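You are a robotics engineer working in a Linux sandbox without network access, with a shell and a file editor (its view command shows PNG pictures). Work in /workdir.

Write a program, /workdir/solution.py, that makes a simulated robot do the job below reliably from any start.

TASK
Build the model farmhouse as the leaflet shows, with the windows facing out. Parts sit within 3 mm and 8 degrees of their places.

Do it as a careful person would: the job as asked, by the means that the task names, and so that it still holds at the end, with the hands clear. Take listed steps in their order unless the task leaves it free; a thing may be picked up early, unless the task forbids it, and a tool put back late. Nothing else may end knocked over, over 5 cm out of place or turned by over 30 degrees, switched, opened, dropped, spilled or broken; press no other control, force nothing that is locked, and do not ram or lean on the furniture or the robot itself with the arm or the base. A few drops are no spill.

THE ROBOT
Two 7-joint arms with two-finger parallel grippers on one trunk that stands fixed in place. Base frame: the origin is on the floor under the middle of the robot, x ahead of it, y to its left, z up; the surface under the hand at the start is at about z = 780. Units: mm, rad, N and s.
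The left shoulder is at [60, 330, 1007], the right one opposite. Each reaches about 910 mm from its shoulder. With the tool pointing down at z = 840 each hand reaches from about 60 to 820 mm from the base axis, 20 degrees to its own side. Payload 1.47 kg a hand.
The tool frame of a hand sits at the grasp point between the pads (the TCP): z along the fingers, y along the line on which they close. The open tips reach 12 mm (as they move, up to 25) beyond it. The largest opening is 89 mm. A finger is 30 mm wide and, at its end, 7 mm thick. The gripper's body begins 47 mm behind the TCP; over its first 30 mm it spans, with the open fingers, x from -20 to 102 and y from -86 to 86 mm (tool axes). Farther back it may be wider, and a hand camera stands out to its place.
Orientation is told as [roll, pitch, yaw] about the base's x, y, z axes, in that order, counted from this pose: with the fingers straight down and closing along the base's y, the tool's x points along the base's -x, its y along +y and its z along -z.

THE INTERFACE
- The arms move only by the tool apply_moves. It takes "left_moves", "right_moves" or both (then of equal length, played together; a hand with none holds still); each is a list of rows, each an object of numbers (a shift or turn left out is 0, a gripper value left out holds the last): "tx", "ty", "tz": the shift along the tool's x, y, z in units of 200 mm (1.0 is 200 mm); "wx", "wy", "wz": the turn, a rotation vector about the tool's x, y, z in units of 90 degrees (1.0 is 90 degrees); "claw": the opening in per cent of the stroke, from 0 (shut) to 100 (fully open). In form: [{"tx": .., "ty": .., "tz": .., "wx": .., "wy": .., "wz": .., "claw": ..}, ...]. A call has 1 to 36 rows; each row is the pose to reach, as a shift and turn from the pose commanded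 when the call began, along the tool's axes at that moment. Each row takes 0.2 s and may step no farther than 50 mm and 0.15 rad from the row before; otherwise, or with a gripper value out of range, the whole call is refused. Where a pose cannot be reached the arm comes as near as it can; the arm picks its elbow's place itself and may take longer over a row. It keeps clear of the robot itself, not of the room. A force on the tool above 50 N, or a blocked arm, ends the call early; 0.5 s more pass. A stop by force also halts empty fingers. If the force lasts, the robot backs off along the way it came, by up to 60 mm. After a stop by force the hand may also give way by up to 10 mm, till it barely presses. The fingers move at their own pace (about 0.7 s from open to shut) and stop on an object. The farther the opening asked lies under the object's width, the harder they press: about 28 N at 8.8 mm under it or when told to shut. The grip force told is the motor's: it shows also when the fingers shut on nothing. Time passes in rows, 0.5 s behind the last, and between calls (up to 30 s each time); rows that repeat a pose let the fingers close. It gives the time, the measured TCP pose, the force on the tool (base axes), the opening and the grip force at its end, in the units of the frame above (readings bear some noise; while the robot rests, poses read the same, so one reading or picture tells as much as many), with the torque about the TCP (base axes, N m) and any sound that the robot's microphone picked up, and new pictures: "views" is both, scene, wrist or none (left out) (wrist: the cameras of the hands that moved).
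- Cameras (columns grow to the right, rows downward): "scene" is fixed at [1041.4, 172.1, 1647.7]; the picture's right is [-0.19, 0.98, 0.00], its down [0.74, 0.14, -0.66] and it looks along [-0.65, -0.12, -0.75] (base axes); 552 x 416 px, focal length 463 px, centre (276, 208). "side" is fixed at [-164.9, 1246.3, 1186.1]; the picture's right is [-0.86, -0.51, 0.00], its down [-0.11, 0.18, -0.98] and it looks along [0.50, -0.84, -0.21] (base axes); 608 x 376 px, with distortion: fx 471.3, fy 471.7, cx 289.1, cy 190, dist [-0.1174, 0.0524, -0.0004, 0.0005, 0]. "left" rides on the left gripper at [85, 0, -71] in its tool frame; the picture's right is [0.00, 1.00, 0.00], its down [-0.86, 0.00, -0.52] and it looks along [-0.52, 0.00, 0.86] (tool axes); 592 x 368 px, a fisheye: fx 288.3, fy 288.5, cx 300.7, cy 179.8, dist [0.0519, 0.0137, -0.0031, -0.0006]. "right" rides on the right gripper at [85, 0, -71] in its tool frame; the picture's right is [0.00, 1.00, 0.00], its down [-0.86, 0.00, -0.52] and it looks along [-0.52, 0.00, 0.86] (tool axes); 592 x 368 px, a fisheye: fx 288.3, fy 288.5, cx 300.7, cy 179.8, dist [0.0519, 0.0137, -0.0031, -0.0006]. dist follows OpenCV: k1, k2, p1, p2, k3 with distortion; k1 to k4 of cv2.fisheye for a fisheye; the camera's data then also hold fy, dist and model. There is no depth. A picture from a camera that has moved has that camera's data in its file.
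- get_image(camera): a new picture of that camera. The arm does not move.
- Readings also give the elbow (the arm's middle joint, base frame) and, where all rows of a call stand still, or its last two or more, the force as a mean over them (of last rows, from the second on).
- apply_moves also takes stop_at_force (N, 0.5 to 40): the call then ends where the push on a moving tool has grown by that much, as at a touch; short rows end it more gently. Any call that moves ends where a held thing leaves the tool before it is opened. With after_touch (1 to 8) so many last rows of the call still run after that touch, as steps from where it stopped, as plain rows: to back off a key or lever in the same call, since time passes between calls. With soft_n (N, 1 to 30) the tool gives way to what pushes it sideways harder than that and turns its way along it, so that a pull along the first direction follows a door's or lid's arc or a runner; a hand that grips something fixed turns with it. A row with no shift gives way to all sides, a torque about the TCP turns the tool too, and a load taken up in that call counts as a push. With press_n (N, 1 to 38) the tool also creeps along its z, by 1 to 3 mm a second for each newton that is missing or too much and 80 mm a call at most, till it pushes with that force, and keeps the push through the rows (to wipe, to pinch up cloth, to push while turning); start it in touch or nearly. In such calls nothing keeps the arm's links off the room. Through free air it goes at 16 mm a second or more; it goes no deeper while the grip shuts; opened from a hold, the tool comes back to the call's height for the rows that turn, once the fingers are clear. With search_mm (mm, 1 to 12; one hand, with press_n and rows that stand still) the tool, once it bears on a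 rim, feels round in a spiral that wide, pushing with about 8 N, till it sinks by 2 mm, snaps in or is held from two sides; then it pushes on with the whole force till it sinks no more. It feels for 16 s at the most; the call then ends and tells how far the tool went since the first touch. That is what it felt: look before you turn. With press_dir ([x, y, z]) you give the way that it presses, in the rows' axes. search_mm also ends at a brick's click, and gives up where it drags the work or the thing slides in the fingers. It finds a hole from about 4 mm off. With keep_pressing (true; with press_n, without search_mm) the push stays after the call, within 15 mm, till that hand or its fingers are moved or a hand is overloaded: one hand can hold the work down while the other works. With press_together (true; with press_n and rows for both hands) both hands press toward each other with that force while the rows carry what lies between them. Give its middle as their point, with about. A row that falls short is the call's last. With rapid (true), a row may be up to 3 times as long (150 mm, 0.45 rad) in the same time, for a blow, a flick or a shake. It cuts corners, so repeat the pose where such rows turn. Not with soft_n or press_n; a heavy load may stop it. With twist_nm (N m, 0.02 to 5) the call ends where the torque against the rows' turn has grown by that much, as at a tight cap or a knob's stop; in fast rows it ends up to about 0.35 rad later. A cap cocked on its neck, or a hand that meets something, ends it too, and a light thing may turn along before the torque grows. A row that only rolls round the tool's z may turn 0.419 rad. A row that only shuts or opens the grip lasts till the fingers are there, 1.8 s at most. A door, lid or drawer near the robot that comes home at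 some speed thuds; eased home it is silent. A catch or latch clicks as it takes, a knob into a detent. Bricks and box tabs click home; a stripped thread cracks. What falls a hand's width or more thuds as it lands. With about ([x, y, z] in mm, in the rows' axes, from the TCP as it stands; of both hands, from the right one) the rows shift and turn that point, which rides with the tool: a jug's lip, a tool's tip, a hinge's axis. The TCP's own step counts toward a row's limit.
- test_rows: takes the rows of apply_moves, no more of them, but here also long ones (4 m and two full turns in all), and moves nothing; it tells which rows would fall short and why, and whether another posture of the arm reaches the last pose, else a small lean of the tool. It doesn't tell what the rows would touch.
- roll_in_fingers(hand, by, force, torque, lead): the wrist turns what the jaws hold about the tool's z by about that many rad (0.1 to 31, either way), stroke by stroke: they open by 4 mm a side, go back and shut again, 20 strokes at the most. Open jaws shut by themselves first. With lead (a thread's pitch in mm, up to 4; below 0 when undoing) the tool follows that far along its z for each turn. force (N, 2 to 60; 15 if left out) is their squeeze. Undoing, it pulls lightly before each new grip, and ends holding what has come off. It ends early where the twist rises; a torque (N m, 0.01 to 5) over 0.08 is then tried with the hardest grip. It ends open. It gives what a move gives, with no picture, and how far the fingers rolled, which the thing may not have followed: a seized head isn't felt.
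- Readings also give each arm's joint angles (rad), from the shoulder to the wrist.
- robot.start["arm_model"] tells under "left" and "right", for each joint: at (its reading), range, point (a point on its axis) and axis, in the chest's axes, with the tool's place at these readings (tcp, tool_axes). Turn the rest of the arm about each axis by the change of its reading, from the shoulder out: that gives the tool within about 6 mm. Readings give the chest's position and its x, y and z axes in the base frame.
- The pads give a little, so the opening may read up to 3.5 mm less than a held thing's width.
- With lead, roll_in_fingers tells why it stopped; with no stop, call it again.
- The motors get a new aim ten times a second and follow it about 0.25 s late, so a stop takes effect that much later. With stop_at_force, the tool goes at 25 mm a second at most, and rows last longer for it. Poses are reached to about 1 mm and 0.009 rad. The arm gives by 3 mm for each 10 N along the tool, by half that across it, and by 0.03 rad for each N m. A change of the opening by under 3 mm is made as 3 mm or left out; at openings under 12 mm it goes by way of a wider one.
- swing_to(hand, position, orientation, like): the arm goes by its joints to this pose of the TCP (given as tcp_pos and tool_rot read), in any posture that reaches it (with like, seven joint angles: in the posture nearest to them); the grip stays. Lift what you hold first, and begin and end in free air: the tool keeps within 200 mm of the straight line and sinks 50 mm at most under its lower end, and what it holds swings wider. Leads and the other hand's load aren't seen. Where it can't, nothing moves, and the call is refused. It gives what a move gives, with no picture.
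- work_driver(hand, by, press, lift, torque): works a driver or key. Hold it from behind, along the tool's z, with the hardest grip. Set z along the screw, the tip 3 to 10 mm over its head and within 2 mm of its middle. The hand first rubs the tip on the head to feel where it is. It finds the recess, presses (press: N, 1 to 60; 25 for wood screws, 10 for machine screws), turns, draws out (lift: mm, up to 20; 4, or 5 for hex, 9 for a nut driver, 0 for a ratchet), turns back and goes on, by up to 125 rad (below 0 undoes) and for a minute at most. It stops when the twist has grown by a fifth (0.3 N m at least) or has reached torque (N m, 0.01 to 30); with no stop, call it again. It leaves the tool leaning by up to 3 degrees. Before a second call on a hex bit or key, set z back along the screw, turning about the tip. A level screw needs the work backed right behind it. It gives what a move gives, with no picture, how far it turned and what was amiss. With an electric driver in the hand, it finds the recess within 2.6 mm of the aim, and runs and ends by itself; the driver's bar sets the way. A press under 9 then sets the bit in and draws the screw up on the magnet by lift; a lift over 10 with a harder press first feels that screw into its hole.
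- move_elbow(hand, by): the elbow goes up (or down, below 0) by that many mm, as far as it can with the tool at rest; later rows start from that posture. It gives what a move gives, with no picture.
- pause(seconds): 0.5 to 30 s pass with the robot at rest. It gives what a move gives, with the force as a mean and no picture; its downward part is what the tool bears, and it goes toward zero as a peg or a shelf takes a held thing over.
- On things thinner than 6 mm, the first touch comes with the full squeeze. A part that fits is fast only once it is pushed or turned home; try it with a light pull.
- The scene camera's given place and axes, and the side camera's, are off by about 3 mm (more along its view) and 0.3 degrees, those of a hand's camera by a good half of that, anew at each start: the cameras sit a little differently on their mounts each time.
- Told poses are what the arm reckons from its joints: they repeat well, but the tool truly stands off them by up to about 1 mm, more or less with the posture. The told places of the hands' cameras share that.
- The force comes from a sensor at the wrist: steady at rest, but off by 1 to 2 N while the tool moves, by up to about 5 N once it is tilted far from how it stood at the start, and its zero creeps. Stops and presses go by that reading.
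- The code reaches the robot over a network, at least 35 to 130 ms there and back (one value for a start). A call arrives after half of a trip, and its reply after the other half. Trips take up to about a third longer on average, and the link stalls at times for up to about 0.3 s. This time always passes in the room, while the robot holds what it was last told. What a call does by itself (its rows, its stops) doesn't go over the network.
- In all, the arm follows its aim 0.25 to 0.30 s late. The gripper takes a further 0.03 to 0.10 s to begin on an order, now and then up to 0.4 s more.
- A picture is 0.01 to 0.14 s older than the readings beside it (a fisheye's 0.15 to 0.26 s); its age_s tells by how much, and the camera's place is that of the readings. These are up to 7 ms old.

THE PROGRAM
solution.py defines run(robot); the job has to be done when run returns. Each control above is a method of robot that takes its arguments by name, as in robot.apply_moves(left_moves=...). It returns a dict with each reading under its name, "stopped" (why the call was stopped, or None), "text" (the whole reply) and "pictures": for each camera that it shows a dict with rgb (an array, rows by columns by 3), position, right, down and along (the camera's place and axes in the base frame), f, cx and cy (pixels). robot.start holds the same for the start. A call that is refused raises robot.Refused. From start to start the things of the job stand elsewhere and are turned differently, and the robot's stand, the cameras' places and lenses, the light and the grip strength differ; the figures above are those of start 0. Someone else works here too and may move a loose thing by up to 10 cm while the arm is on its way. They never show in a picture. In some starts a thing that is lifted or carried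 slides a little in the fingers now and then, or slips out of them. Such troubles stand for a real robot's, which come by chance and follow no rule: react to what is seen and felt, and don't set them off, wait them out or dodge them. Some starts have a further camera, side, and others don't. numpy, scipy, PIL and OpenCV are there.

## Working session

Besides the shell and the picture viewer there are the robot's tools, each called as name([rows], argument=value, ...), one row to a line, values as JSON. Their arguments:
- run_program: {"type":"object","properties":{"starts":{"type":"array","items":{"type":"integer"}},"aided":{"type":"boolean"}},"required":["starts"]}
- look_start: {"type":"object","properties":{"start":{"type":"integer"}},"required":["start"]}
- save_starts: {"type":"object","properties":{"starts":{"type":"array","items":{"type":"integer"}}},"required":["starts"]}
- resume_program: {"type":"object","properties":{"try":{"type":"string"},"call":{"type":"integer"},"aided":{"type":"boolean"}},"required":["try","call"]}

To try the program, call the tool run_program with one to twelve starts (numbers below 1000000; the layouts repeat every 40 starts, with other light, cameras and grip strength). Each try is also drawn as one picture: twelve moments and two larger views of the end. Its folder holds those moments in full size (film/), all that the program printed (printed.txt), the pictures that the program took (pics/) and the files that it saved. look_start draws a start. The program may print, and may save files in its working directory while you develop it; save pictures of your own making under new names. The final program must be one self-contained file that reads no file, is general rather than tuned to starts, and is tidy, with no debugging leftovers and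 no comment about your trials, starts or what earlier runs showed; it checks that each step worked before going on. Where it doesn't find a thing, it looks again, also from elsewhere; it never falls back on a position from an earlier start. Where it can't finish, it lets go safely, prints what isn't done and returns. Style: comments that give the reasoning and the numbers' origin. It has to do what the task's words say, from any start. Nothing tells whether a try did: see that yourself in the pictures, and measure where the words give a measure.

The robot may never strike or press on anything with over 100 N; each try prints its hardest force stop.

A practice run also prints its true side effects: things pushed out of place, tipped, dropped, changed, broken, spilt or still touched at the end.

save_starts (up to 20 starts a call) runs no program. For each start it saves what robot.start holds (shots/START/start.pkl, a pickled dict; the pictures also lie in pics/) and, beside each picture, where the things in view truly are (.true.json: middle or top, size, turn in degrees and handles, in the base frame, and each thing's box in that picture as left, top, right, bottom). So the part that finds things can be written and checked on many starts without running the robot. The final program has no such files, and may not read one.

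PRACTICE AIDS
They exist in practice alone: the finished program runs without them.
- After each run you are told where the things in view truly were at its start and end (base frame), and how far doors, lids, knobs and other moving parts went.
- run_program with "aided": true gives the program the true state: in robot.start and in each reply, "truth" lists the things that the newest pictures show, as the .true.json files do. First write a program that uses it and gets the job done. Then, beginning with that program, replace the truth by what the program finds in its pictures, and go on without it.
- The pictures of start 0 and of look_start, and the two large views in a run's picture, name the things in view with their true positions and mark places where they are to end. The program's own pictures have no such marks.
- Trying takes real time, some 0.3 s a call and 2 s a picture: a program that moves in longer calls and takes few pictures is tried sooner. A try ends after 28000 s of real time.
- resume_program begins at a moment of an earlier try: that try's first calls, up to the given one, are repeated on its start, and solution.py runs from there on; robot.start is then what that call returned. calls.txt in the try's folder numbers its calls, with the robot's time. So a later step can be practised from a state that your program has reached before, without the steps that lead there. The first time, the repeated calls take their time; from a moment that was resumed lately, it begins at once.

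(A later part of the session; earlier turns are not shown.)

```bash
cd /workdir; cat src/a_geometry.py src/b_models.py
```

```text
import collections
import contextlib
import functools
import itertools

import cv2
import numpy as np
from scipy import ndimage
from scipy.spatial import ConvexHull
from scipy.spatial.transform import Rotation

# ----------------------------------------------------------------------------------------------
# Geometry. A pose is a 4 x 4 matrix; lengths are mm, angles are degrees unless said otherwise.
# ----------------------------------------------------------------------------------------------
X, Y, Z = np.eye(3)


def turn(axis, degrees):
    T = np.eye(4)
    T[:3, :3] = cv2.Rodrigues(np.radians(degrees) * np.asarray(axis, float))[0]
    return T


def shift(x=0.0, y=0.0, z=0.0):
    T = np.eye(4)
    T[:3, 3] = x, y, z
    return T


def inv(T):
    out = np.eye(4)
    out[:3, :3] = T[:3, :3].T
    out[:3, 3] = -T[:3, 3] @ T[:3, :3]
    return out


def apply(T, points):
    return np.asarray(points) @ T[:3, :3].T + T[:3, 3]


def unit(v):
    v = np.asarray(v, float)
    return v / np.maximum(np.linalg.norm(v, axis=-1, keepdims=True), 1e-9)


def dot(a, b):
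    return np.einsum('...i,...i->...', a, b)


def angle_of(cosine):
    return np.degrees(np.arccos(np.clip(cosine, -1, 1)))


def rotvec(R):
    return Rotation.from_matrix(R[:3, :3]).as_rotvec()


def nudge(T, step):
    """T shifted by step[:3] and turned about its own origin by step[3:] (rad), in outer axes."""
    out = T.copy()
    out[:3, :3] = cv2.Rodrigues(np.asarray(step[3:], float))[0] @ T[:3, :3]
    out[:3, 3] += step[:3]
    return out


def difference(A, B):
    """The step that nudges B onto A."""
    return np.concatenate([A[:3, 3] - B[:3, 3], rotvec(A[:3, :3] @ B[:3, :3].T)])


def apart(A, B):
    step = difference(A, B)
    return np.linalg.norm(step[:3]), np.degrees(np.linalg.norm(step[3:]))


def about(point, R):
    """The turn R, made about a point."""
    return shift(*point) @ R @ shift(*-np.asarray(point))


def grid(*axes):
    """All points of the grid over these axes; the last index runs over the coordinates."""
    return np.stack(np.meshgrid(*axes, indexing='ij'), -1).astype(float)


def heading(v):
    return np.degrees(np.arctan2(v[..., 1], v[..., 0]))


def box(x, y, z, paint):
    """A single number stands for a range that is even about zero."""
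    ranges = [(-r, r) if np.isscalar(r) else r for r in (x, y, z)]
    return np.array(list(itertools.product(*ranges)), float), paint


def prism(outline_xz, y, paint):
    ends = (-y, y) if np.isscalar(y) else y
    return np.array([(x, e, z) for x, z in outline_xz for e in ends], float), paint


def lathe(profile_rz, paint, x=0.0, y=0.0, sides=20):
    angles = np.arange(sides) * 2 * np.pi / sides
    return np.array([(x + r * np.cos(a), y + r * np.sin(a), z)
                     for r, z in profile_rz for a in angles]), paint


def posed(T, pieces):
    return [(apply(T, corners), paint) for corners, paint in pieces]


class Solid:
    """A union of convex pieces, each given as (corners, paint), for ray and distance queries."""

    def __init__(self, pieces):
        self.pieces = pieces
        self.hulls = [ConvexHull(corners) for corners, _ in pieces]
        planes = [h.equations[np.unique(h.equations.round(4) + 0.0, axis=0, return_index=True)[1]]
                  for h in self.hulls]
        self.starts = np.cumsum([0] + [len(p) for p in planes[:-1]])
        self.planes = np.vstack(planes).astype(np.float32)
        self.corners = np.vstack([corners for corners, _ in pieces])
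        self.low, self.high = self.corners.min(0), self.corners.max(0)
        self.middle = (self.low + self.high) / 2
        self.radius = np.linalg.norm(self.corners - self.middle, axis=1).max()

    def gaps(self, points):
        """Distance of each point from each piece (below 0 inside; too small off a corner)."""
        heights = self.planes[:, :3] @ points.T.astype(np.float32) + self.planes[:, 3:]
        return np.maximum.reduceat(heights, self.starts).T

    def hides(self, eye, points):
        """Which of the points have a piece between them and the eye."""
        hidden = np.zeros(len(points), bool)
        rays = points - eye
        nearest = np.clip(rays @ (self.middle - eye) / dot(rays, rays), 0, 1)
        close = np.linalg.norm(eye + nearest[:, None] * rays - self.middle, axis=1) < self.radius
        if close.any():
            slope = self.planes[:, :3] @ rays[close].T.astype(np.float32)
            slope[np.abs(slope) < 1e-6] = 1e-6
            crossing = -(self.planes[:, :3] @ eye.astype(np.float32) + self.planes[:, 3])[:, None] / slope
            enter = np.maximum.reduceat(np.where(slope < 0, crossing, 0), self.starts)
            leave = np.minimum.reduceat(np.where(slope > 0, crossing, 1), self.starts)
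            hidden[close] = (np.maximum(enter, 0) < np.minimum(leave, 1)).any(0)
        return hidden


class Shape(Solid):
    """A solid with sample points on its edges (to fit it to pictures) and on its faces."""

    def __init__(self, pieces, spacing=2.5):
        super().__init__(pieces)
        self.paints = np.array([paint for _, paint in pieces])
        self._sample_edges(spacing)
        self._sample_faces(spacing)

    def _cover(self, points, owner):
        """The other piece that each point lies in, or -1."""
        gaps = self.gaps(points)
        gaps[np.arange(len(points)), owner] = 1
        return np.where(gaps.min(1) < 0, gaps.argmin(1), -1)

    def _sample_edges(self, spacing):
        rows, first = [], 0
        for k, hull in enumerate(self.hulls):
            for i, j in {(min(i, j), max(i, j)) for i, near in enumerate(hull.neighbors) for j in near}:
                normals = hull.equations[[i, j], :3]
                if normals[0] @ normals[1] > 0.9999:
                    continue
                a, b = np.intersect1d(hull.simplices[i], hull.simplices[j])
                along = hull.points[b] - hull.points[a]
                inward, widths = [], []
                for plane, other in ((hull.equations[i], normals[1]), (hull.equations[j], normals[0])):
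                    way = unit(np.cross(plane[:3], along))
                    inward.append(-way if way @ other > 0 else way)
                    face = hull.points[np.abs(hull.points @ plane[:3] + plane[3]) < 1e-3]
                    widths.append(((face - hull.points[a]) @ inward[-1]).max())
                count = max(1, round(np.linalg.norm(along) / spacing))
                rows += [(first + a, first + b, (n + 0.5) / count, k, normals, inward, widths) for n in range(count)]
            first += len(hull.points)
        a, b, share, owner, normals, inward, widths = map(np.array, zip(*rows))
        points = self.corners[a] + share[:, None] * (self.corners[b] - self.corners[a])
        # An edge shows where both its faces lie bare, or where one runs into another paint.
        cover = np.stack([self._cover(points + 0.1 * normals[:, f] + 0.15 * inward[:, f], owner) for f in (0, 1)], 1)
        bare = cover < 0
        seam = (bare.sum(1) == 1) & (self.paints[cover.max(1)] != self.paints[owner])
        keep = bare.all(1) | seam
        self.edge, self.edge_way = points[keep], unit(self.corners[b] - self.corners[a])[keep]
        self.edge_normals, self.edge_widths, self.edge_bare = normals[keep], widths[keep], bare[keep]
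        self.edge_out = unit(((normals + inward * seam[:, None, None]) * bare[..., None]).sum(1))[keep]
        self.edge_sharp = dot(normals[:, 0], normals[:, 1])[keep] < np.cos(np.radians(33))

    def _sample_faces(self, spacing):
        random = np.random.default_rng(0)
        points, normals, owner = [], [], []
        for k, hull in enumerate(self.hulls):
            corners = hull.points[hull.simplices]
            area = np.linalg.norm(np.cross(corners[:, 1] - corners[:, 0], corners[:, 2] - corners[:, 0]), axis=1) / 2
            count = int(area.sum() / (1.2 * spacing) ** 2) + 4
            face = np.searchsorted(np.cumsum(area), (np.arange(count) + 0.5) / count * area.sum())
            points.append(np.einsum('ij,ijk->ik', random.dirichlet((1, 1, 1), count), corners[face]))
            normals.append(hull.equations[face, :3])
            owner.append(np.full(count, k))
        points, normals, owner = map(np.concatenate, (points, normals, owner))
        keep = self._cover(points + 0.1 * normals, owner) < 0
        self.face, self.face_normal, self.face_paint = points[keep], normals[keep], self.paints[owner[keep]]




# ----------------------------------------------------------------------------------------------
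# The kit. Sizes were measured in close pictures. They are those of the edges as they show, which
# the bevels put up to 0.7 mm inside the true size.
# ----------------------------------------------------------------------------------------------
BOTH = (-1, 1)
TABLE_Z, MAT_Z = 780.0, 789.0
# A paint's tone on a level face, as logarithms against the mat's: brightness, red over green, green over blue.
PAINTS = {'pine': (0.47, 0.39, 0.15), 'larch': (0.02, 0.57, 0.2), 'dark': (-0.25, 0.42, 0.0), 'lawn': (0.12, 0.08, 0.29),
          'white': (0.72, 0.23, -0.1), 'stone': (0.1, 0.22, -0.1), 'slate': (0.1, 0.28, -0.1), 'water': (0.4, -0.18, -0.4),
          'red': (0.0, 1.1, -0.08)}
UPRIGHT, ON_SIDE, ON_END = np.eye(4), turn(X, 90), turn(Y, 90)


def beam(length, paint):
    """14 wide and 18 high, with a notch 16 wide in top and bottom, 10 from either end."""
    inner, outer, end = length / 2 - 26.1, length / 2 - 10.15, length / 2 - 0.5
    return [box(inner, 6.75, 8.3, paint),
            *(box((s * inner, s * outer), 6.75, 4.0, paint) for s in BOTH),
            *(box((s * outer, s * end), 6.75, 8.3, paint) for s in BOTH)]


def spins(count):
    return [turn(Z, 360 * k / count) for k in range(count)]


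def pinch(spin, width, across, heights):
    """A way to hold a part. In axes turned by spin the pads close along y, width apart, on the
    patch that spans the ranges across (x) and heights (z)."""
    x, z = (np.linspace(*r, 1 + int(r[1] - r[0])) for r in (across, heights))
    return spin, width, grid(x, 0, z).reshape(-1, 3)


class Kind:
    """twins are the turns that leave the part the same; rests are the ways it can lie. sought is
    the shape by which it is searched for, if that is not its own."""

    def __init__(self, name, pieces, twins, rests=(UPRIGHT,), pinches=(), spacing=2.0, sought=None):
        self.name, self.twins, self.rests, self.pinches = name, np.array(twins), rests, pinches
        self.shape = Shape(pieces, spacing)
        self.sought = sought or self.shape
        self.ups = np.concatenate([(rest @ self.twins)[:, 2, :3] for rest in rests])

    def rest_angle(self, T):
        """How far the part at T leans from the nearest way that it can lie."""
        return angle_of((self.ups @ T[2, :3]).max())

    def same_way_up(self, T, other):
        return ((T @ self.twins)[:, 2, :3] @ other[2, :3]).max() > 0.7

    def is_upright(self, T):
        return self.same_way_up(T, UPRIGHT)

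    def twin_near(self, T, other):
        """The same placing of the part as T, written so that it is turned least from other."""
        return max(T @ self.twins, key=lambda same: np.sum(same[:3, :3] * other[:3, :3]))

    def misfit(self, T, other):
        """How far apart two placings are: the mm between their middles, and the degrees."""
        middle = shift(*self.shape.middle)
        distance, angle = apart(self.twin_near(T, other) @ middle, other @ middle)
        is_round = len(self.twins) > 4
        return distance, angle_of(T[:3, 2] @ other[:3, 2]) if is_round else angle

    def levelled(self, T, pivot):
        """T turned about the pivot into the nearest way that the part can lie."""
        up = T[:3, :3] @ self.ups[(self.ups @ T[2, :3]).argmax()]
        return about(pivot, turn(unit(np.cross(up, Z)), self.rest_angle(T))) @ T

    def settled(self, T):
        """T made level, if it is within the pictures' error (2 mm) of a way that the part can lie."""
        level = self.levelled(T, apply(T, self.shape.middle))
        return level if np.abs(apply(level, self.shape.corners) - apply(T, self.shape.corners)).max() < 2 else T


FLIPS = [UPRIGHT, turn(Y, 180), turn(Z, 180), turn(X, 180)]
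SHORT = Kind('short beam', beam(108, 'pine'), FLIPS, [UPRIGHT, ON_SIDE],
             [pinch(UPRIGHT, 14, (-53.5, 53.5), (-8, 8)), pinch(ON_SIDE, 18, (-28, 28), (-6.5, 6.5))])
LONG = Kind('long beam', beam(128, 'larch'), FLIPS, [UPRIGHT, ON_SIDE],
            [pinch(UPRIGHT, 14, (-63.5, 63.5), (-8, 8)), pinch(ON_SIDE, 18, (-38, 38), (-6.5, 6.5))])
# The windows stand 1.3 mm proud, so a pad has to lie on one of them fully or the beam sits askew.
WINDOW = Kind('window beam', [*beam(128, 'larch'), *(box((s * 14.2, s * 24), (-7.3, -6.75), 6, 'window') for s in BOTH)],
              FLIPS[:2], [UPRIGHT, ON_SIDE, inv(ON_SIDE)],
              [*(pinch(shift(s * 19, -0.65), 15.3, (-5, 5), (-8, 8)) for s in BOTH), LONG.pinches[1]])
GABLE = Kind('gable', [prism([(-63.7, 4.7), (-63.7, 11.4), (0, 39.8), (63.7, 11.4), (63.7, 4.7)], 6.9, 'larch'),
                       box(37.9, 6.9, (0, 4.7), 'larch'), *(box((s * 53.9, s * 63.7), 6.9, (0, 4.7), 'larch') for s in BOTH)],
             spins(2), [UPRIGHT, ON_SIDE],
             [pinch(UPRIGHT, 14, (-62, 62), (1, 37)), pinch(shift(z=20) @ ON_SIDE, 40, (-1, 1), (-6.5, 6.5))])
TROUGH = Kind('trough', [box(8.5, 22.3, (0, 17.7), 'stone'), box(5.9, 18.9, (17.7, 18), 'water')],
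              spins(2), [UPRIGHT, ON_END, turn(X, 180)],
              [pinch(turn(Z, 90), 18, (-22, 22), (1, 17)), pinch(UPRIGHT, 46, (-8, 8), (1, 17))], 1.5)
# The rail is toward -y; the two holes go over the pins of the ledge.
BALCONY = Kind('balcony', [box(35.5, 10.7, (0, 3.7), 'dark'), box(35.5, (-10.7, -7.1), (3.7, 21.5), 'dark'),
                           *(box((s * 32, s * 35.5), (-7.1, 10.7), (3.7, 21.5), 'dark') for s in BOTH),
                           *(lathe([(3.2, 3.7), (3.2, 4)], 'hole', s * 20, 1, 12) for s in BOTH)],
               spins(1), [UPRIGHT, ON_SIDE, inv(ON_SIDE), turn(X, 180)], [pinch(turn(Z, 90), 72, (-10, 10), (1, 21))], 1.5)
CHIMNEY = Kind('chimney', [box(8.9, 8.9, (0, 29), 'white'), box(9.7, 9.7, (29, 32.4), 'red')],
               spins(4), [UPRIGHT, ON_SIDE, turn(X, 180)], [pinch(spin, 19.4, (-9, 9), (14, 32)) for spin in spins(4)[:2]], 1.5)
TURRET = Kind('turret', [lathe([(10, 0), (10, 11.5)], 'larch'), lathe([(9, 11.5), (9, 28.6)], 'larch'),
                         lathe([(10, 28.6), (10, 32.6)], 'larch'), lathe([(2.6, 32.6), (2.6, 41.3)], 'pine', sides=12)],
              spins(12), [UPRIGHT, ON_SIDE], [pinch(spin, 20, (0, 0), (1, 32)) for spin in spins(12)[:6]], 1.5)
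SPIRE = Kind('spire', [lathe([(12.4, 0), (12.4, 9.1), (5.1, 20.8)], 'red'), lathe([(5.1, 20.8), (1, 34.7)], 'red')],
             spins(12), [UPRIGHT, turn(X, 113)], [pinch(spin, 24.8, (0, 0), (1, 9)) for spin in spins(12)[:6]], 1.5)
# The ridge runs along y, with the turret's pin toward -y. The block below drops between the gables.
ROOF = Kind('roof', [*(prism([(0, 30.6), (0, 35.8), (s * 77.9, 1.7), (s * 75.5, -2.9)], 65.8, 'slate') for s in BOTH),
                     box(7.7, 65.6, (32, 47.2), 'dark'), lathe([(2.6, 47.2), (2.6, 57.2)], 'pine', 0, -40, 12),
                     prism([(29, 21), (47, 13), (47, 27.5), (29, 27.5)], (25, 43), 'white'),
                     box((34.2, 41.8), (30.2, 37.8), (27.5, 37.4), 'pine'), box(10, 28, (16, 27), 'pine')],
            spins(1), [UPRIGHT], [pinch(turn(Z, 90), 16, (-30, 30), (36, 47))], 3.0)
# The origin is at the foot of the walls' middle. The balcony's ledge is toward -y, the trough's pit toward +x.
BASE = Kind('base', [*(box(x, (-87.9, 59.5), (0, 11.5), 'lawn') for x in ((-97.7, 69.8), (90.2, 97.7))),
                     *(box((69.8, 90.2), y, (0, z), 'lawn') for y, z in (((-87.9, -76.2), 11.5), ((-76.2, -27.8), 7), ((-27.8, 59.5), 11.5))),
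                     box(52.6, 42.8, (11.5, 47.3), 'white'),
                     *(piece for s in BOTH for piece in posed(shift(s * 46, 0, 47.7) @ turn(Z, 90), beam(108, 'pine'))),
                     box(33.8, (-69.8, -42.8), (42.9, 47.5), 'dark'),
                     *(lathe([(2, 47.5), (2, 55.5)], 'pine', s * 20, -57, 12) for s in BOTH)], spins(1), spacing=3.0)
# Two parts have the same outline whichever way up they lie. What tells is where the flowers and the water
# are: these patches, each with the red over green (see PAINTS) of the part's body and its own.
MARKS = {BALCONY: (Shape([box(31, (-11.3, -11.29), (17.5, 20), 'red')], 1.0), 0.4, 0.75),
         TROUGH: (Shape([box(4, 17, (18.2, 18.21), 'water')], 1.0), 0.22, -0.18)}
LOGS, COURSE = (SHORT, LONG, WINDOW, GABLE), 9


def pair(kind, offset, z):
    """Two parts opposite each other, each with its -y side facing out."""
    return [(kind, BASE, turn(Z, yaw) @ shift(0, -offset, z)) for yaw in ((90, 270) if kind is SHORT else (0, 180))]


# The leaflet's steps in their order: each part, the part that locates it, and its place in that
# part's axes. Each course of beams is 9 mm higher than the last.
STEPS = [(TROUGH, BASE, shift(80, -52, 7)), (BALCONY, BASE, shift(0, -58, 47.8)),
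         *pair(LONG, 36, 56.8), *pair(SHORT, 46, 65.8), *pair(WINDOW, 36, 74.8), *pair(SHORT, 46, 83.8),
         *pair(LONG, 36, 92.8), *pair(SHORT, 46, 101.8), *pair(GABLE, 36, 102), (ROOF, BASE, shift(z=111.4)),
         (TURRET, ROOF, shift(0, -40, 47.4)), (CHIMNEY, ROOF, shift(38, 34, 27.7)), (SPIRE, TURRET, shift(z=32.8))]

# The board that the kit lies on (origin amid its top) and the leaflet's sheet (origin amid its foot).
BOARD = Shape([box(134.5, 459.5, (TABLE_Z - MAT_Z, 0), 'pine')], 8.0)
MAT = Shape([box(128.5, 453.5, (-0.3, 0), 'mat')], 8.0)
LEAFLET = Shape([box((0, 2), 214, (0, 299), 'white')], 8.0)
LEAFLET_PLACE = shift(154, -36, TABLE_Z + 2 - MAT_Z) @ turn(Y, 23)


# ----------------------------------------------------------------------------------------------
# The hand, in tool axes, measured in pictures that one hand took of the other.
# ----------------------------------------------------------------------------------------------
FULL_GAP = 88.7
CAMERA = shift(85, 0, -71) @ turn(Y, -31.15) @ turn(Z, 90)
DOWN = turn(Y, 180)


def tip_of(gap):
    """How far the tips reach beyond the TCP: the fingers swing on links of 55 mm."""
    return np.sqrt(55 ** 2 - (gap / 2 - 8.9) ** 2) - 30.04


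def fingers(gap):
    """Each has a pad, a plate behind it and a rib behind that, all with rounded corners."""
    tip, pieces = tip_of(gap), []
    for half, back, front, radius, layer in ((14.7, 39.3, 1.1, 2.8, (0.15, 1.7)), (16.2, 40.8, 0.15, 4, (1.7, 6.9)),
                                             (7.9, 45, 9.6, 3.2, (6.9, 14))):
        side = [(half, radius - back), (half - radius, -back), (half, -front - radius),
                (half - 0.29 * radius, -front - 0.29 * radius), (half - radius, -front)]
        outline = [(s * x, tip + z) for s in BOTH for x, z in side]
        pieces += [prism(outline, s * (gap / 2 + np.array(layer)), 'finger') for s in BOTH]
    return pieces


def linkage(gap):
    h, t = gap / 2, tip_of(gap)
    outline = [(h, t - 40), (h + 5, t - 34), (h + 17, t - 34), (h + 50, t - 66), (h + 44, t - 86), (12, -70), (12, -60)]
    return [(np.array([(x, s * y, z) for x in (-15, 15) for y, z in outline]), 'link') for s in BOTH]


BODY = [box((-24, 33), 53, (-100, -44), 'body'), box(38, 56, (-185, -100), 'body'), box((-58, -35), 25, (-120, -80), 'body'),
        prism([(38, -128), (38, -105), (76, -65), (100, -65), (110, -85), (100, -100)], 14, 'body'),
        lathe([(50, -300), (50, -185)], 'body', sides=10)]


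@functools.cache
def hand(gap):
    """The hand at a whole number of mm of opening."""
    return Solid(fingers(gap) + linkage(gap) + BODY)


@functools.cache
def hand_as_part(gap):
    """For the other hand to keep clear of; 3 mm wider, since either arm may truly stand 1 mm off."""
    return Kind('hand', [(corners + 3 * np.sign(corners) * X, paint) for corners, paint in hand(gap).pieces], spins(1), spacing=4.0)


@functools.cache
def hand_in_view(gap):
    """The part of it that its own camera sees."""
    return Solid(fingers(gap) + linkage(gap) + BODY[:1])
```

```bash
cd /workdir; cat src/d_arm.py src/e_scene.py
```

```text
# ----------------------------------------------------------------------------------------------
# The arms.
# ----------------------------------------------------------------------------------------------
class Trouble(Exception):
    """A step did not go as it should."""


def between(A, B, share, extra_turns=0):
    """The poses at these shares of the way: the tool's z swings over directly while the tool
    rolls about it, the short way round unless extra turns are asked for."""
    axis = np.cross(A[:3, 2], B[:3, 2])
    swing = np.degrees(np.arctan2(np.linalg.norm(axis), A[:3, 2] @ B[:3, 2]))
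    roll = heading((inv(turn(unit(axis), swing) @ A) @ B)[:3, 0]) + 360 * extra_turns
    poses = np.array([turn(unit(axis), s * swing) @ A @ turn(Z, s * roll) for s in share])
    poses[:, :3, 3] = A[:3, 3] + np.outer(share, B[:3, 3] - A[:3, 3])
    return poses, swing, roll


def line(A, B, step=45, extra_turns=0):
    """Poses from A to B, at most step mm and 8 degrees apart (a row may take 50 mm and 8.6)."""
    _, swing, roll = between(A, B, [1], extra_turns)
    count = int(max(apart(A, B)[0] / step, np.hypot(swing, roll) / 8)) + 1
    return between(A, B, np.arange(1, count + 1) / count, extra_turns)[0]


class Arm:
    # From robot.start['arm_model']: shoulder to elbow to wrist, and from there aside and along to the TCP.
    UPPER, FORE, ASIDE, ALONG = 297.7, 351.2, 76, 247

    def __init__(self, robot, name):
        self.robot, self.name, self.side = robot, name, 1 if name == 'left' else -1
        self.shoulder = np.array([60, 330 * self.side, 1007.0])
        self.other = self.load = self.grip = self.width = None
        self.cast, self.refused = np.zeros(3), []
        self.mount = calibrate(robot.start['pictures'][name], robot.start[f'{name}_finger_gap'])
        self.read(robot.start)

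    def read(self, reply):
        self.pose = shift(*reply[f'{self.name}_tcp_pos'])
        self.pose[:3, :3] = Rotation.from_euler('xyz', reply[f'{self.name}_tool_rot']).as_matrix() @ DOWN[:3, :3]
        self.gap = reply[f'{self.name}_finger_gap']
        self.swivel, self.roll = np.degrees(reply[f'{self.name}_joint angles'])[[0, 6]]
        self.force = np.array(reply[f'{self.name}_wrist_force'])
        if self.load:
            self.load.pose = self.pose @ self.grip
        picture = (reply.get('pictures') or {}).get(self.name)
        blockers = [(hand_in_view(round(self.gap)), self.pose)]
        self.view = picture and View(picture, self.pose @ CAMERA @ self.mount, blockers, self.cast)

    def posture(self, poses):
        """An estimate for each tool pose, with the elbow up and a little outward: the reach to
        spare, the wrist's bend, the last joint's angle, and the places of wrist and elbow."""
        x, z = poses[..., :3, 0], poses[..., :3, 2]
        flange = poses[..., :3, 3] - self.ALONG * z
        forearm, lean = flange - self.shoulder, np.array([0, 0.3 * self.side, 1])
        for _ in range(4):
            outward = unit(forearm - dot(forearm, z)[..., None] * z)
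            wrist = flange - self.ASIDE * outward
            span, way = np.linalg.norm(wrist - self.shoulder, axis=-1, keepdims=True), unit(wrist - self.shoulder)
            up = unit(lean - dot(lean, way)[..., None] * way)
            along = (span ** 2 + self.UPPER ** 2 - self.FORE ** 2) / (2 * span)
            elbow = self.shoulder + along * way + np.sqrt(np.maximum(self.UPPER ** 2 - along ** 2, 0)) * up
            # The elbow is cranked: the forearm's axis runs 12.7 degrees below the line to the wrist.
            forearm = unit(wrist - elbow)
            forearm += np.tan(np.radians(12.7)) * np.cross(np.cross(up, way), forearm)
        bend = angle_of(dot(unit(forearm), z))
        roll = -self.side * np.degrees(np.arctan2(dot(np.cross(outward, x), z), dot(outward, x)))
        return self.UPPER + self.FORE - span[..., 0], bend, roll, wrist, elbow

    def strain(self, poses):
        """0 for an easy pose, 1 or more for one that is out of reach or too near a limit: the arm
        stretched or folded, the wrist straight, or the last joint near its end at 175 degrees."""
        spare, bend, roll, _, _ = self.posture(poses)
        return np.max([1 - (spare - 6) / 50, (spare - 340) / 60, 1 - (bend - 12) / 25, (np.abs(roll) - 135) / 30,
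                       np.zeros_like(spare)], axis=0)

    def rows(self, poses, gap=None):
        rows, last = [], np.zeros(3)
        for T in inv(self.pose) @ np.asarray(poses):
            w = rotvec(T)
            last = min(w, w - 2 * np.pi * unit(w), key=lambda v: np.linalg.norm(v - last))
            rows.append(dict(zip(('tx', 'ty', 'tz', 'wx', 'wy', 'wz'), map(float, [*T[:3, 3] / 200, *last / (np.pi / 2)]))))
            if gap is not None:
                rows[-1]['claw'] = float(np.clip(100 * gap / FULL_GAP, 0, 100))
        return {f'{self.name}_moves': rows}

    def can_follow(self, poses):
        """The robot's own word on it: it also knows its joints' ranges, its trunk and the other arm."""
        picked = np.unique(np.linspace(0, len(poses) - 1, 36).round().astype(int))
        try:
            return 'every row is in reach' in self.robot.test_rows(**self.rows(np.asarray(poses)[picked]))['text']
        except self.robot.Refused:
            return False

    def follow(self, poses, gap=None, look=False, **options):
        """Goes through the poses, one row each. Tells why it stopped, or None."""
        # A picture is up to 0.26 s old and the arm 0.3 s late: three rows at rest let it settle.
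        poses = [*poses, *[poses[-1]] * 3 * look]
        for first in range(0, len(poses), 36):
            distance, angle = apart(self.pose, poses[first])
            if distance > 49.5 or angle > 8.55:
                return 'it fell short'
            views = 'wrist' if look and first + 36 >= len(poses) else 'none'
            reply = self.robot.apply_moves(**self.rows(poses[first:first + 36], gap), views=views, **options)
            self.read(reply)
            if reply['stopped']:
                return reply['stopped']
        return None

    def swing(self, goal):
        """Goes by the joints to the goal, which is to be near the parking spot, with the elbow up and outward."""
        like = np.radians([0, -42, -54, 115, -32, 93, self.posture(goal)[2]])
        angles = Rotation.from_matrix((goal @ DOWN)[:3, :3]).as_euler('xyz')
        with contextlib.suppress(self.robot.Refused):
            self.read(self.robot.swing_to(hand=self.name, position=goal[:3, 3].tolist(), orientation=angles.tolist(), like=like.tolist()))

    def holds(self):
        """Empty fingers close to 6 mm under the load's width."""
        return self.gap > self.width - 3

    def set_gap(self, gap):
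        # A part that skids between the closing fingers counts as having left them, which ends the call.
        if self.follow([self.pose] * 2, gap):
            self.follow([self.pose] * 2, gap)

    def look(self):
        self.follow([self.pose], look=True)
        return self.view


# ----------------------------------------------------------------------------------------------
# What stands where, and how to get about without touching it.
# ----------------------------------------------------------------------------------------------
class Part:
    """unseen holds the turns that bring to -y those sides of a long beam that may yet have windows.
    A part is trusted once a search has found it where one poor picture failed to show it."""

    def __init__(self, kind, pose):
        self.kind, self.pose, self.unseen, self.trusted = kind, pose, spins(2) if kind is LONG else [], False

    @property
    def middle(self):
        return apply(self.pose, self.kind.shape.middle)


def find_board(views):
    """The place and heading at which a rectangle of the mat's size covers the most green."""
    cell, best = 4, (-np.inf, None)
    points = grid(np.arange(0, 1200, cell), np.arange(-1000, 1000, cell), MAT_Z)[:, :, 0]
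    green = np.zeros(points.shape[:2], np.float32)
    for view in views:
        r, g, b = np.moveaxis(sample(view.smooth, view.project(points)), -1, 0)
        seen = view.sees(points.reshape(-1, 3)).reshape(green.shape)
        green += seen * np.where((g > 1.1 * r) & (g > b), 1, -0.5)
    for yaw in range(-20, 21):
        inside = apply(turn(Z, -yaw), grid(np.arange(-75, 76), np.arange(-130, 131), 0)[:, :, 0] * cell)
        mat = np.clip((MAT.high[:2] - np.abs(inside[..., :2])) / cell + 0.5, 0, 1).prod(-1)
        cover = cv2.filter2D(green, -1, (mat / mat.sum()).astype(np.float32), borderType=cv2.BORDER_CONSTANT)
        if cover.max() > best[0]:
            best = cover.max(), shift(*points.reshape(-1, 3)[cover.argmax()]) @ turn(Z, yaw)
    return fit([(MAT, UPRIGHT)], best[1], views, [], [5, 5, 0.1, 0.1, 0.1, 1], (5, 4, 3, 2)) if best[0] > 0.15 else None


def mat_tone(view, board):
    """The mat's tone as this camera shows it, against which all paints are judged."""
    points = apply(board, MAT.face)
    points = points[view.sees(points) & (unit(view.eye - points)[:, 2] > 0.5)]
    tones = sample(view.tones, view.project(points)[:, None])[:, 0]
    return np.median(tones[tones[:, 1] <= np.median(tones[:, 1])], axis=0) if len(points) > 50 else np.zeros(3)


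def surface(shape, T):
    return apply(T, np.vstack([shape.edge, shape.face[::2]]))


def clearances(solid, T, points, limit=30):
    """How far each piece of the solid, put at T, is from the nearest of the points."""
    local = apply(inv(T), points)
    near = local[((local > solid.low - limit) & (local < solid.high + limit)).all(1)]
    return solid.gaps(near).min(0, initial=limit)


class Scene:
    def __init__(self, board):
        self.board, self.parts, self.lost = board, [], []
        # The tool poses of the grasps that were made since a part was last set in.
        self.tried = []
        self.leaflet = board @ LEAFLET_PLACE

    def lose(self, part):
        """The part's pose now only tells where to look for it."""
        if part in self.parts:
            self.parts.remove(part)
            self.lost.append(part)

    def regain(self, part):
        if part in self.lost:
            self.lost.remove(part)
            self.parts.append(part)

    def solids(self, *without):
        return [(LEAFLET, self.leaflet), *((p.kind.shape, p.pose) for p in self.parts if p not in without)]

    def obstacles(self, *without):
        """Points on everything but the flat ground, 5 mm apart or less on the parts. A lost part
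        may stand anywhere within 100 mm of its last place, so it gets a lid that wide."""
        lids = [grid(*[np.arange(-1, 1.01, 0.07) * (100 + p.kind.shape.radius)] * 2, MAT_Z + p.kind.shape.high[2]).reshape(-1, 3)
                + p.middle * [1, 1, 0] for p in self.lost]
        return np.vstack([apply(self.board, BOARD.edge), *lids, *(surface(*item) for item in self.solids(*without))])

    def ground(self, points):
        on_board = (np.abs(apply(inv(self.board), points)[..., :2]) <= BOARD.high[:2]).all(-1)
        return np.where(on_board, MAT_Z, TABLE_Z)

    def room(self, arm, T, gap, points):
        """The least distance of the hand at T, its forearm and its load from anything."""
        moving = [(hand(round(gap)), T)] + ([(arm.load.kind.shape, T @ arm.grip)] if arm.load else [])
        _, _, _, wrist, elbow = arm.posture(T)
        tall = points[points[:, 2] > min(wrist[2], elbow[2]) - 90]
        share = np.clip((tall - wrist) @ (elbow - wrist) / arm.FORE ** 2, 0, 1)
        forearm = np.linalg.norm(tall - wrist - share[:, None] * (elbow - wrist), axis=1).min(initial=200) - 60
        return min(forearm, *(min(clearances(solid, at, points).min(), apply(at, solid.corners)[:, 2].min() - MAT_Z)
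                              for solid, at in moving))

    def route(self, arm, goal, gap):
        """The lowest of a few ways to the goal that stays within reach and clear of everything."""
        start, gap = arm.pose, max(gap, arm.gap)
        points = np.vstack([self.obstacles(arm.load), surface(hand_as_part(round(arm.other.gap)).shape, arm.other.pose)])
        ends = [max(self.room(arm, T, gap, points), 0) for T in (start, goal)]

        def clear(poses):
            # A load stays well over the table, where it can be found again if it should slip.
            inward = apply(inv(self.board), np.array([start, goal, *poses])[:, :3, 3])[:, 0]
            if arm.load and inward.min() < min(*inward[:2], BOARD.low[0] + 50) - 1:
                return False
            # The arm cuts corners, so the room asked for grows to 25 mm away from the two ends.
            for T in poses[np.argsort(np.arange(len(poses)) % 5, kind='stable')]:
                need = min(25, *(0.8 * room + 0.2 * (apart(T, end)[0] + apart(T, end)[1]) - 2
                                 for room, end in zip(ends, (start, goal))))
                if self.room(arm, T, gap, points) < need:
                    return False
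            return True

        for lift, back in sorted(itertools.product((None, 0, 30, 70, 120, 180), (0, 80, 180)),
                                 key=lambda way: (-20 if way[0] is None else way[0]) + way[1]):
            vias = [start.copy(), goal.copy()]
            for via in vias:
                via[2, 3] = via[2, 3] if lift is None else max(start[2, 3], goal[2, 3]) + lift
                via[:2, 3] += back * unit(arm.shoulder[:2] + [150, 0] - via[:2, 3])
            # The last joint cannot turn round and round: take the way that does not pass its end.
            for extra in (0, -1, 1):
                middle = line(*vias, extra_turns=extra)
                if np.abs(np.diff([arm.roll, *arm.posture(middle)[2]])).max() < 120:
                    break
            legs = [line(start, vias[0]), middle, line(vias[1], goal)]
            poses = np.concatenate([leg for leg, begin in zip(legs, (start, *vias)) if sum(apart(begin, leg[-1])) > 0.5] or legs[2:])
            spare, bend = arm.posture(poses)[:2]
            if (spare.min() > min(5, spare[0] - 1) and spare.max() < max(420, spare[0] + 1) and bend.min() > min(8, bend[0] - 1)
                    and clear(poses) and arm.can_follow(poses)):
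                return poses
        return None

    def travel(self, arm, goal, gap=None, look=False):
        """Takes the hand to the goal. False if there is no way there."""
        poses = self.route(arm, goal, arm.gap if gap is None else gap)
        if poses is None:
            return False
        stopped = arm.follow(poses, gap, look)
        if stopped:
            raise Trouble(f'the {arm.name} arm was stopped on its way ({stopped})')
        return True

    def park(self, arm):
        """Takes the empty hand high up and far out, clear of the other arm even when that reaches across. An arm's
        posture drifts with its moves, till the first joint is at its end; here there is room to set it right."""
        spot = shift(150, 700 * arm.side, 1100)
        poses = spot @ np.array(spins(12)) @ DOWN
        poses = poses[np.argsort(3 * arm.strain(poses) + np.abs(arm.posture(poses)[2] - arm.roll) / 180)]
        if apart(arm.pose, spot)[0] > 30 and not any(self.travel(arm, T) for T in poses[:4]):
            # A swing sinks by 50 mm at most, so from this height it passes over the leaflet.
            arm.follow(line(arm.pose, shift(z=1150 - arm.pose[2, 3]) @ arm.pose, 25))
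            if arm.pose[2, 3] > 1130:
                arm.swing(shift(z=50) @ poses[0])
                self.travel(arm, poses[0])
        if apart(arm.pose, spot)[0] > 30:
            raise Trouble(f'the {arm.name} arm cannot get out of the way')
        if abs(arm.swivel) > 35:
            arm.swing(arm.pose)

    def look(self, arm, eye, targets):
        """A picture from the eye's place, with the hand turned to show most of the targets; or None."""
        poses = np.array([turn(Z, yaw) @ turn(Y, pitch) @ DOWN for yaw in range(0, 360, 30) for pitch in (-13, 0, 13, 26)])
        cameras = poses @ CAMERA
        poses[:, :3, 3] = eye - cameras[:, :3, 3]
        # The picture spans 56 degrees to either side and 36 up and down; the fingers fill its lower part.
        aside, below = np.degrees(np.arcsin(unit(targets - eye) @ cameras[:, :3, :2])).transpose(2, 0, 1)
        hidden = np.array([hand_in_view(round(arm.gap)).hides(CAMERA[:3, 3], apply(inv(T), targets)) for T in poses])
        shown = ((~hidden & (np.abs(aside) < 50) & (below > -30) & (below < 20)) * (1 - (aside / 110) ** 2)).mean(1)
        strain, roll = arm.strain(poses), arm.posture(poses)[2]
        points = self.obstacles()
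        ranked = [k for k in np.argsort(np.abs(roll - arm.roll) / 90 + 2 * strain - 10 * shown) if strain[k] < 1 and shown[k] > 0.3]
        roomy = (poses[k] for k in ranked if self.room(arm, poses[k], arm.gap, points) > 20)
        return arm.view if any(self.travel(arm, T, look=True) for T in itertools.islice(roomy, 3)) else None
```

```bash
cd /workdir; cat src/g_plan.py
```

```text
# ----------------------------------------------------------------------------------------------
# Choosing a grasp that suits both where a part lies and where it is to go.
# ----------------------------------------------------------------------------------------------
HOVER = 50
# The pads have to reach this far over a part: its height and the arm's are each known to 1 mm, and its edges are bevelled.
LEAST_DEPTH = 3.5
# By how much the fingers open beyond the part, the room that they then need, and what that tightness costs.
OPENINGS = ((8, 1.8, 0.0), (5.5, 1.3, 0.7), (3.5, 0.8, 2.0))
Plan = collections.namedtuple('Plan', 'cost arm part tool lean width gap goal')


@functools.cache
def grasps(kind):
    """Tool poses in the part's axes, their widths, how deep the pads reach over the part, and
    their flaws: a small contact, or one far from the middle."""
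    found = []
    for spin, width, patch in kind.pinches:
        solid = [kind.shape.gaps(apply(spin, patch + s * (width / 2 - 1.5) * Y)).min(1) < 0.3 for s in BOTH]
        patch, own = patch[solid[0] & solid[1]], []
        middle, asides = patch.mean(0), np.unique(np.round(patch[:, 0].max() * np.array([-0.6, -0.25, 0, 0.25, 0.6]) / 4) * 4)
        for angle, aside in itertools.product(range(0, 360, 15), asides):
            T = shift(*middle + aside * X) @ turn(Y, angle) @ DOWN
            x, _, z = apply(inv(T), patch).T
            depths = np.where(np.abs(x) < 13.5, z, np.inf)
            # The pads are 29 mm wide and end 1.1 mm short of the tips.
            for front in np.arange(depths.min() + LEAST_DEPTH, min(depths.min() + 28, z[np.abs(x) < 13.5].max() + 1.5), 1.5):
                touched = patch[depths <= front]
                own.append((spin @ T @ shift(z=front + 1.1 - tip_of(width)), front - depths.min(), len(touched),
                            abs(touched[:, 0].mean() - middle[0])))
        most = max(count for _, _, count, _ in own)
        found += [(T @ turn(Z, flip), width, depth, 0.5 * (most / count - 1) + lever / 25)
                  for T, depth, count, lever in own if count > 0.12 * most for flip in (0, 180)]
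    return tuple(map(np.array, zip(*found)))


def raised(T, height):
    """Tool poses backed off, as nearly straight up as the plane of the fingers allows."""
    closing, out = T[..., :3, 1], T.copy()
    out[..., :3, 3] += height * unit(Z - closing[..., 2:] * closing)
    return out


def stand_off(arm, T):
    """Where the hand waits above T to look; drawn in toward the shoulder if the arm would be stretched."""
    above = raised(T, HOVER)
    above[:2, 3] += max(0, 12 - arm.posture(above)[0]) * unit(arm.shoulder[:2] - above[:2, 3])
    return above


def alike(poses, T, distance, angle):
    turned = angle_of(((poses * T)[..., :3, :3].sum((-2, -1)) - 1) / 2)
    return (np.linalg.norm(poses[..., :3, 3] - T[:3, 3], axis=-1) < distance) & (turned < angle)


def staleness(scene, picks):
    """A grasp that has led nowhere may have had bad luck; one that has done so twice is not tried again."""
    count = sum((alike(picks, T @ spin, 15, 20) for T in scene.tried for spin in spins(2)), np.zeros(len(picks)))
    return np.where(count > 1, np.inf, count)


def awkwardness(scene, arm, poses, widths):
    """What it costs to work at each of the tool poses; infinite where that cannot be done."""
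    tilt = angle_of(-poses[..., 2, 2])
    tips = poses[..., :3, 3] + tip_of(widths)[..., None] * poses[..., :3, 2]
    lowest = tips[..., 2] - 12 * np.abs(poses[..., 2, 0]) - (widths / 2 + 7) * np.abs(poses[..., 2, 1])
    possible = (tilt < 62) & (lowest > scene.ground(tips) + 1.2)
    for T in arm.refused:
        possible &= ~alike(poses, T, 80, 25)
    cost = np.full(tilt.shape, np.inf)
    strain = np.maximum(arm.strain(poses[possible]), arm.strain(raised(poses[possible], HOVER / 2)))
    cost[possible] = np.where(strain < 1, 2.5 * strain + (tilt[possible] / 30) ** 2, np.inf)
    return cost


def opening(scene, T, width, others, own, leeway=0):
    """The widest opening with which the hand can come down to T and go up again, and its cost.
    others and own are the points of all other things and of the part itself. leeway is added to all clearances."""
    others = others[np.linalg.norm(others - T[:3, 3], axis=1) < 330]

    def clear(gap, height, points, margin):
        solid, at = hand(round(gap)), raised(T, height)
        corners, fingers_end = apply(at, solid.corners), sum(len(piece) for piece, _ in solid.pieces[:6])
        # Things that are not known, such as a pad of paper, may lie about: only the fingers go that low.
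        if (corners[:fingers_end, 2] - scene.ground(corners[:fingers_end])).min() + leeway < 1.2 or corners[fingers_end:, 2].min() + leeway < MAT_Z + 14:
            return False
        room = clearances(solid, at, points, 8) + leeway
        return room[:6].min() > margin and room[6:].min() > 3 * margin

    if clear(width, 0, others, 0.3):
        everything = np.vstack([others, own])
        for slack, margin, cost in OPENINGS:
            if all(clear(width + slack, height, everything, margin) for height in (0, 8, 20, 35)):
                return width + slack, cost
    return None, np.inf


def plan_carry(scene, arm, part, goals, bound=np.inf, askew=0):
    """The easiest way for the arm to take the part to one of the goals (poses of the part), if there
    is one that costs less than bound. The fingers take it askew by that many degrees, which
    reaches farther; the part comes square in them as it is lifted."""
    tools, widths, depths, flaws = grasps(part.kind)
    lean = shift(z=18) @ turn(X, askew) @ shift(z=-18)
    picks = part.pose @ tools @ lean
    cost = flaws + abs(askew) / 4 + awkwardness(scene, arm, picks, widths) + staleness(scene, picks)
    cost[depths - widths / 2 * abs(np.sin(np.radians(askew))) < LEAST_DEPTH - 0.01] = np.inf
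    tools, widths, picks, cost = (values[cost < bound] for values in (tools, widths, picks, cost))
    places = goals[:, None] @ tools
    costs = cost + awkwardness(scene, arm, places, widths) + np.array([part.kind.rest_angle(T) / 15 for T in goals])[:, None]
    goal_index, index = np.nonzero(costs < bound)
    # Less turning of the last joint is quicker and swings the part about less.
    roll, last_roll = arm.posture(picks[index])[2], arm.posture(places[goal_index, index])[2]
    costs = costs[goal_index, index] + np.abs(last_roll - roll) / 400 + np.abs(roll - arm.roll) / 800
    others, shape, best = scene.obstacles(part), part.kind.shape, None
    at_pick = functools.cache(lambda k: opening(scene, picks[k], widths[k], others, surface(shape, part.pose)))
    for n in np.argsort(costs)[:1500]:
        k, goal = index[n], goals[goal_index[n]]
        if costs[n] >= bound:
            break
        gap, tight = at_pick(k)
        if costs[n] + tight < bound:
            total = costs[n] + tight + opening(scene, goal @ tools[k], widths[k], others, surface(shape, goal))[1]
            if total < bound:
                bound, best = total, Plan(total, arm, part, tools[k], lean, widths[k], gap, goal)
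    return best


def pickups(scene, arm, part):
    """Plans that only lift the part, the easiest first, each clearly unlike those before."""
    tools, widths, _, flaws = grasps(part.kind)
    cost = flaws + awkwardness(scene, arm, part.pose @ tools, widths) + staleness(scene, part.pose @ tools)
    others, own, given = scene.obstacles(part), surface(part.kind.shape, part.pose), []
    for k in np.argsort(cost)[:np.isfinite(cost).sum()]:
        if all(apart(tools[k], T)[0] > 10 or apart(tools[k], T)[1] > 20 for T in given):
            gap, tight = opening(scene, part.pose @ tools[k], widths[k], others, own)
            if gap:
                given.append(tools[k])
                yield Plan(cost[k] + tight, arm, part, tools[k], UPRIGHT, widths[k], gap, None)


@contextlib.contextmanager
def offered(scene, part, tool, grip, gap):
    """The scene as it is while a hand at this tool pose holds the part out for the other."""
    holder, before = Part(hand_as_part(round(gap)), tool), part.pose
    scene.parts.append(holder)
    part.pose = tool @ grip
    try:
        yield
    finally:
        scene.parts.remove(holder)
        part.pose = before


def plan_offer(scene, giver, taker, part, goals, bound):
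    """A plan to hold the part out so that the other hand can take it on to one of the goals. Each
    hand leans inward by 45 degrees, which gives the quarter turn that no single grasp can make."""
    best = None
    for plan in itertools.islice(pickups(scene, giver, part), 16):
        for spin in spins(2):
            tool = shift(400, 0, 1000) @ turn(X, -45 * giver.side) @ spin @ DOWN
            cost = plan.cost + 2.5 * giver.strain(tool)
            if cost < bound and giver.strain(tool) < 1 and scene.room(giver, tool, plan.gap, scene.obstacles(part)) > 25:
                with offered(scene, part, tool, inv(plan.tool), plan.width):
                    onward = plan_carry(scene, taker, part, goals, bound - cost)
                if onward:
                    bound = cost + onward.cost
                    best = plan._replace(cost=bound, goal=tool @ inv(plan.tool))
    return best


def plan_drag(scene, arms, part):
    """For a part that lies too close to the board's rim or to other things: an arm, a tool pose that has
    the shut fingers on its top, and the shift that draws it into more room. None if no shift does."""
    shape, others = part.kind.shape, scene.obstacles(part)
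    own = surface(shape, part.pose)
    centre, under = own.mean(0), own[:, 2].min() + 2
    top = np.array([*centre[:2], own[np.linalg.norm((own - centre)[:, :2], axis=1) < 14, 2].max()])

    def room(way):
        on_board = apply(inv(scene.board), own + way)
        if on_board[:, 0].min() < BOARD.low[0] - 15 or scene.ground(centre + way) < scene.ground(centre):
            return -np.inf
        return clearances(shape, shift(*way) @ part.pose, others[others[:, 2] > under]).min()

    now = room(np.zeros(3))
    ways = [way for way in 30 * np.array(spins(16))[:, :3, 0] if all(room(share * way) > min(now, 3) - 0.5 for share in (0.2, 0.5))]
    way = max(ways, key=lambda way: room(way) - way[0] / 10, default=None)
    if way is None or room(way) < now + 5:
        return None
    poses = np.array([shift(*top + 12 * np.sin(np.radians(lean)) * Z) @ spin @ turn(Y, lean) @ DOWN @ shift(z=-tip_of(0))
                      for spin in spins(12) for lean in (0, 20, 40)])
    options = [(cost, arm, T) for arm in arms for T, cost in
               zip(poses, sum(awkwardness(scene, arm, at, np.zeros(len(poses))) for at in (poses, shift(*way) @ poses)) + staleness(scene, poses))]
    for cost, arm, T in sorted(options, key=first):
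        if cost < np.inf and all(scene.room(arm, shift(*share * way) @ T, 0, others) > 2 for share in (0, 0.5, 1)):
            return arm, T, way
    return None


def both_ways(part, T):
    """All poses in which the part, when let go, comes to fill the same patch of the mat as at T. The hand has room
    to tilt by about 75 degrees in all, so a small part that is to be turned over is set on an edge and tips the rest
    of the way. It leans by two thirds at most of the angle at which it would tip back."""
    kind, leaning = part.kind, [T]
    corners, middle, weight = (apply(T, points) for points in (kind.shape.corners, kind.shape.middle, kind.shape.face.mean(0)))
    foot = corners[corners[:, 2] < corners[:, 2].min() + 0.5]
    if kind not in LOGS and not kind.same_way_up(T, part.pose):
        for way in [s * axis for axis in T[:3, :3].T if abs(axis[2]) < 0.1 for s in BOTH]:
            edge = foot[(foot @ way).argmax()]
            tipping = np.degrees(np.arctan2((edge - weight) @ way, (weight - edge)[2]))
            leaning += [about(edge, turn(np.cross(Z, way), angle)) @ T for angle in (17, 26, 34) if angle < 0.67 * tipping]
    poses = [about(middle, spin) @ U @ twin for U in leaning for spin in spins(2) for twin in kind.twins]
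    return np.array([U for k, U in enumerate(poses) if all(apart(U, V)[1] > 1 for V in poses[:k])])


def free_spots(scene, part, rest, near_to):
    """Poses in which the part could lie on the mat with room for the fingers, the nearest first."""
    cell, size = 3, MAT.high[:2] + 12
    taken = np.ones((2 * size // cell).astype(int) + 1, np.uint8)
    points = apply(inv(scene.board), scene.obstacles(part))
    taken[tuple(((points[(np.abs(points[:, :2]) < size).all(1) & (points[:, 2] > 1), :2] + size) // cell).astype(int).T)] = 0
    room = cell * cv2.distanceTransform(cv2.erode(taken, np.ones((3, 3))), cv2.DIST_L2, 3)
    spots = []
    for yaw in range(0, 180, 30):
        T = turn(Z, yaw) @ lying(part.kind.shape, rest)
        centres = grid(np.arange(-120, 121, 15), np.arange(-435, 436, 15)).reshape(-1, 1, 2)
        covered = centres + apply(T, part.kind.shape.edge[::9])[:, :2]
        inside = (np.abs(covered) < MAT.high[:2] - 6).all((1, 2))
        least = room[tuple(((covered[inside] + size) // cell).astype(int).T)].min(0)
        spots += [(clearance, scene.board @ shift(*centre[0], 0.4) @ T) for centre, clearance in zip(centres[inside], least) if clearance > 10]
    spots.sort(key=lambda spot: np.linalg.norm(spot[1][:2, 3] - near_to[:2]) - 8 * min(spot[0], 28))
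    kept = []
    for _, T in spots:
        if all(apart(T, U)[0] > 70 or apart(T, U)[1] > 45 for U in kept):
            kept.append(T)
            yield T
```

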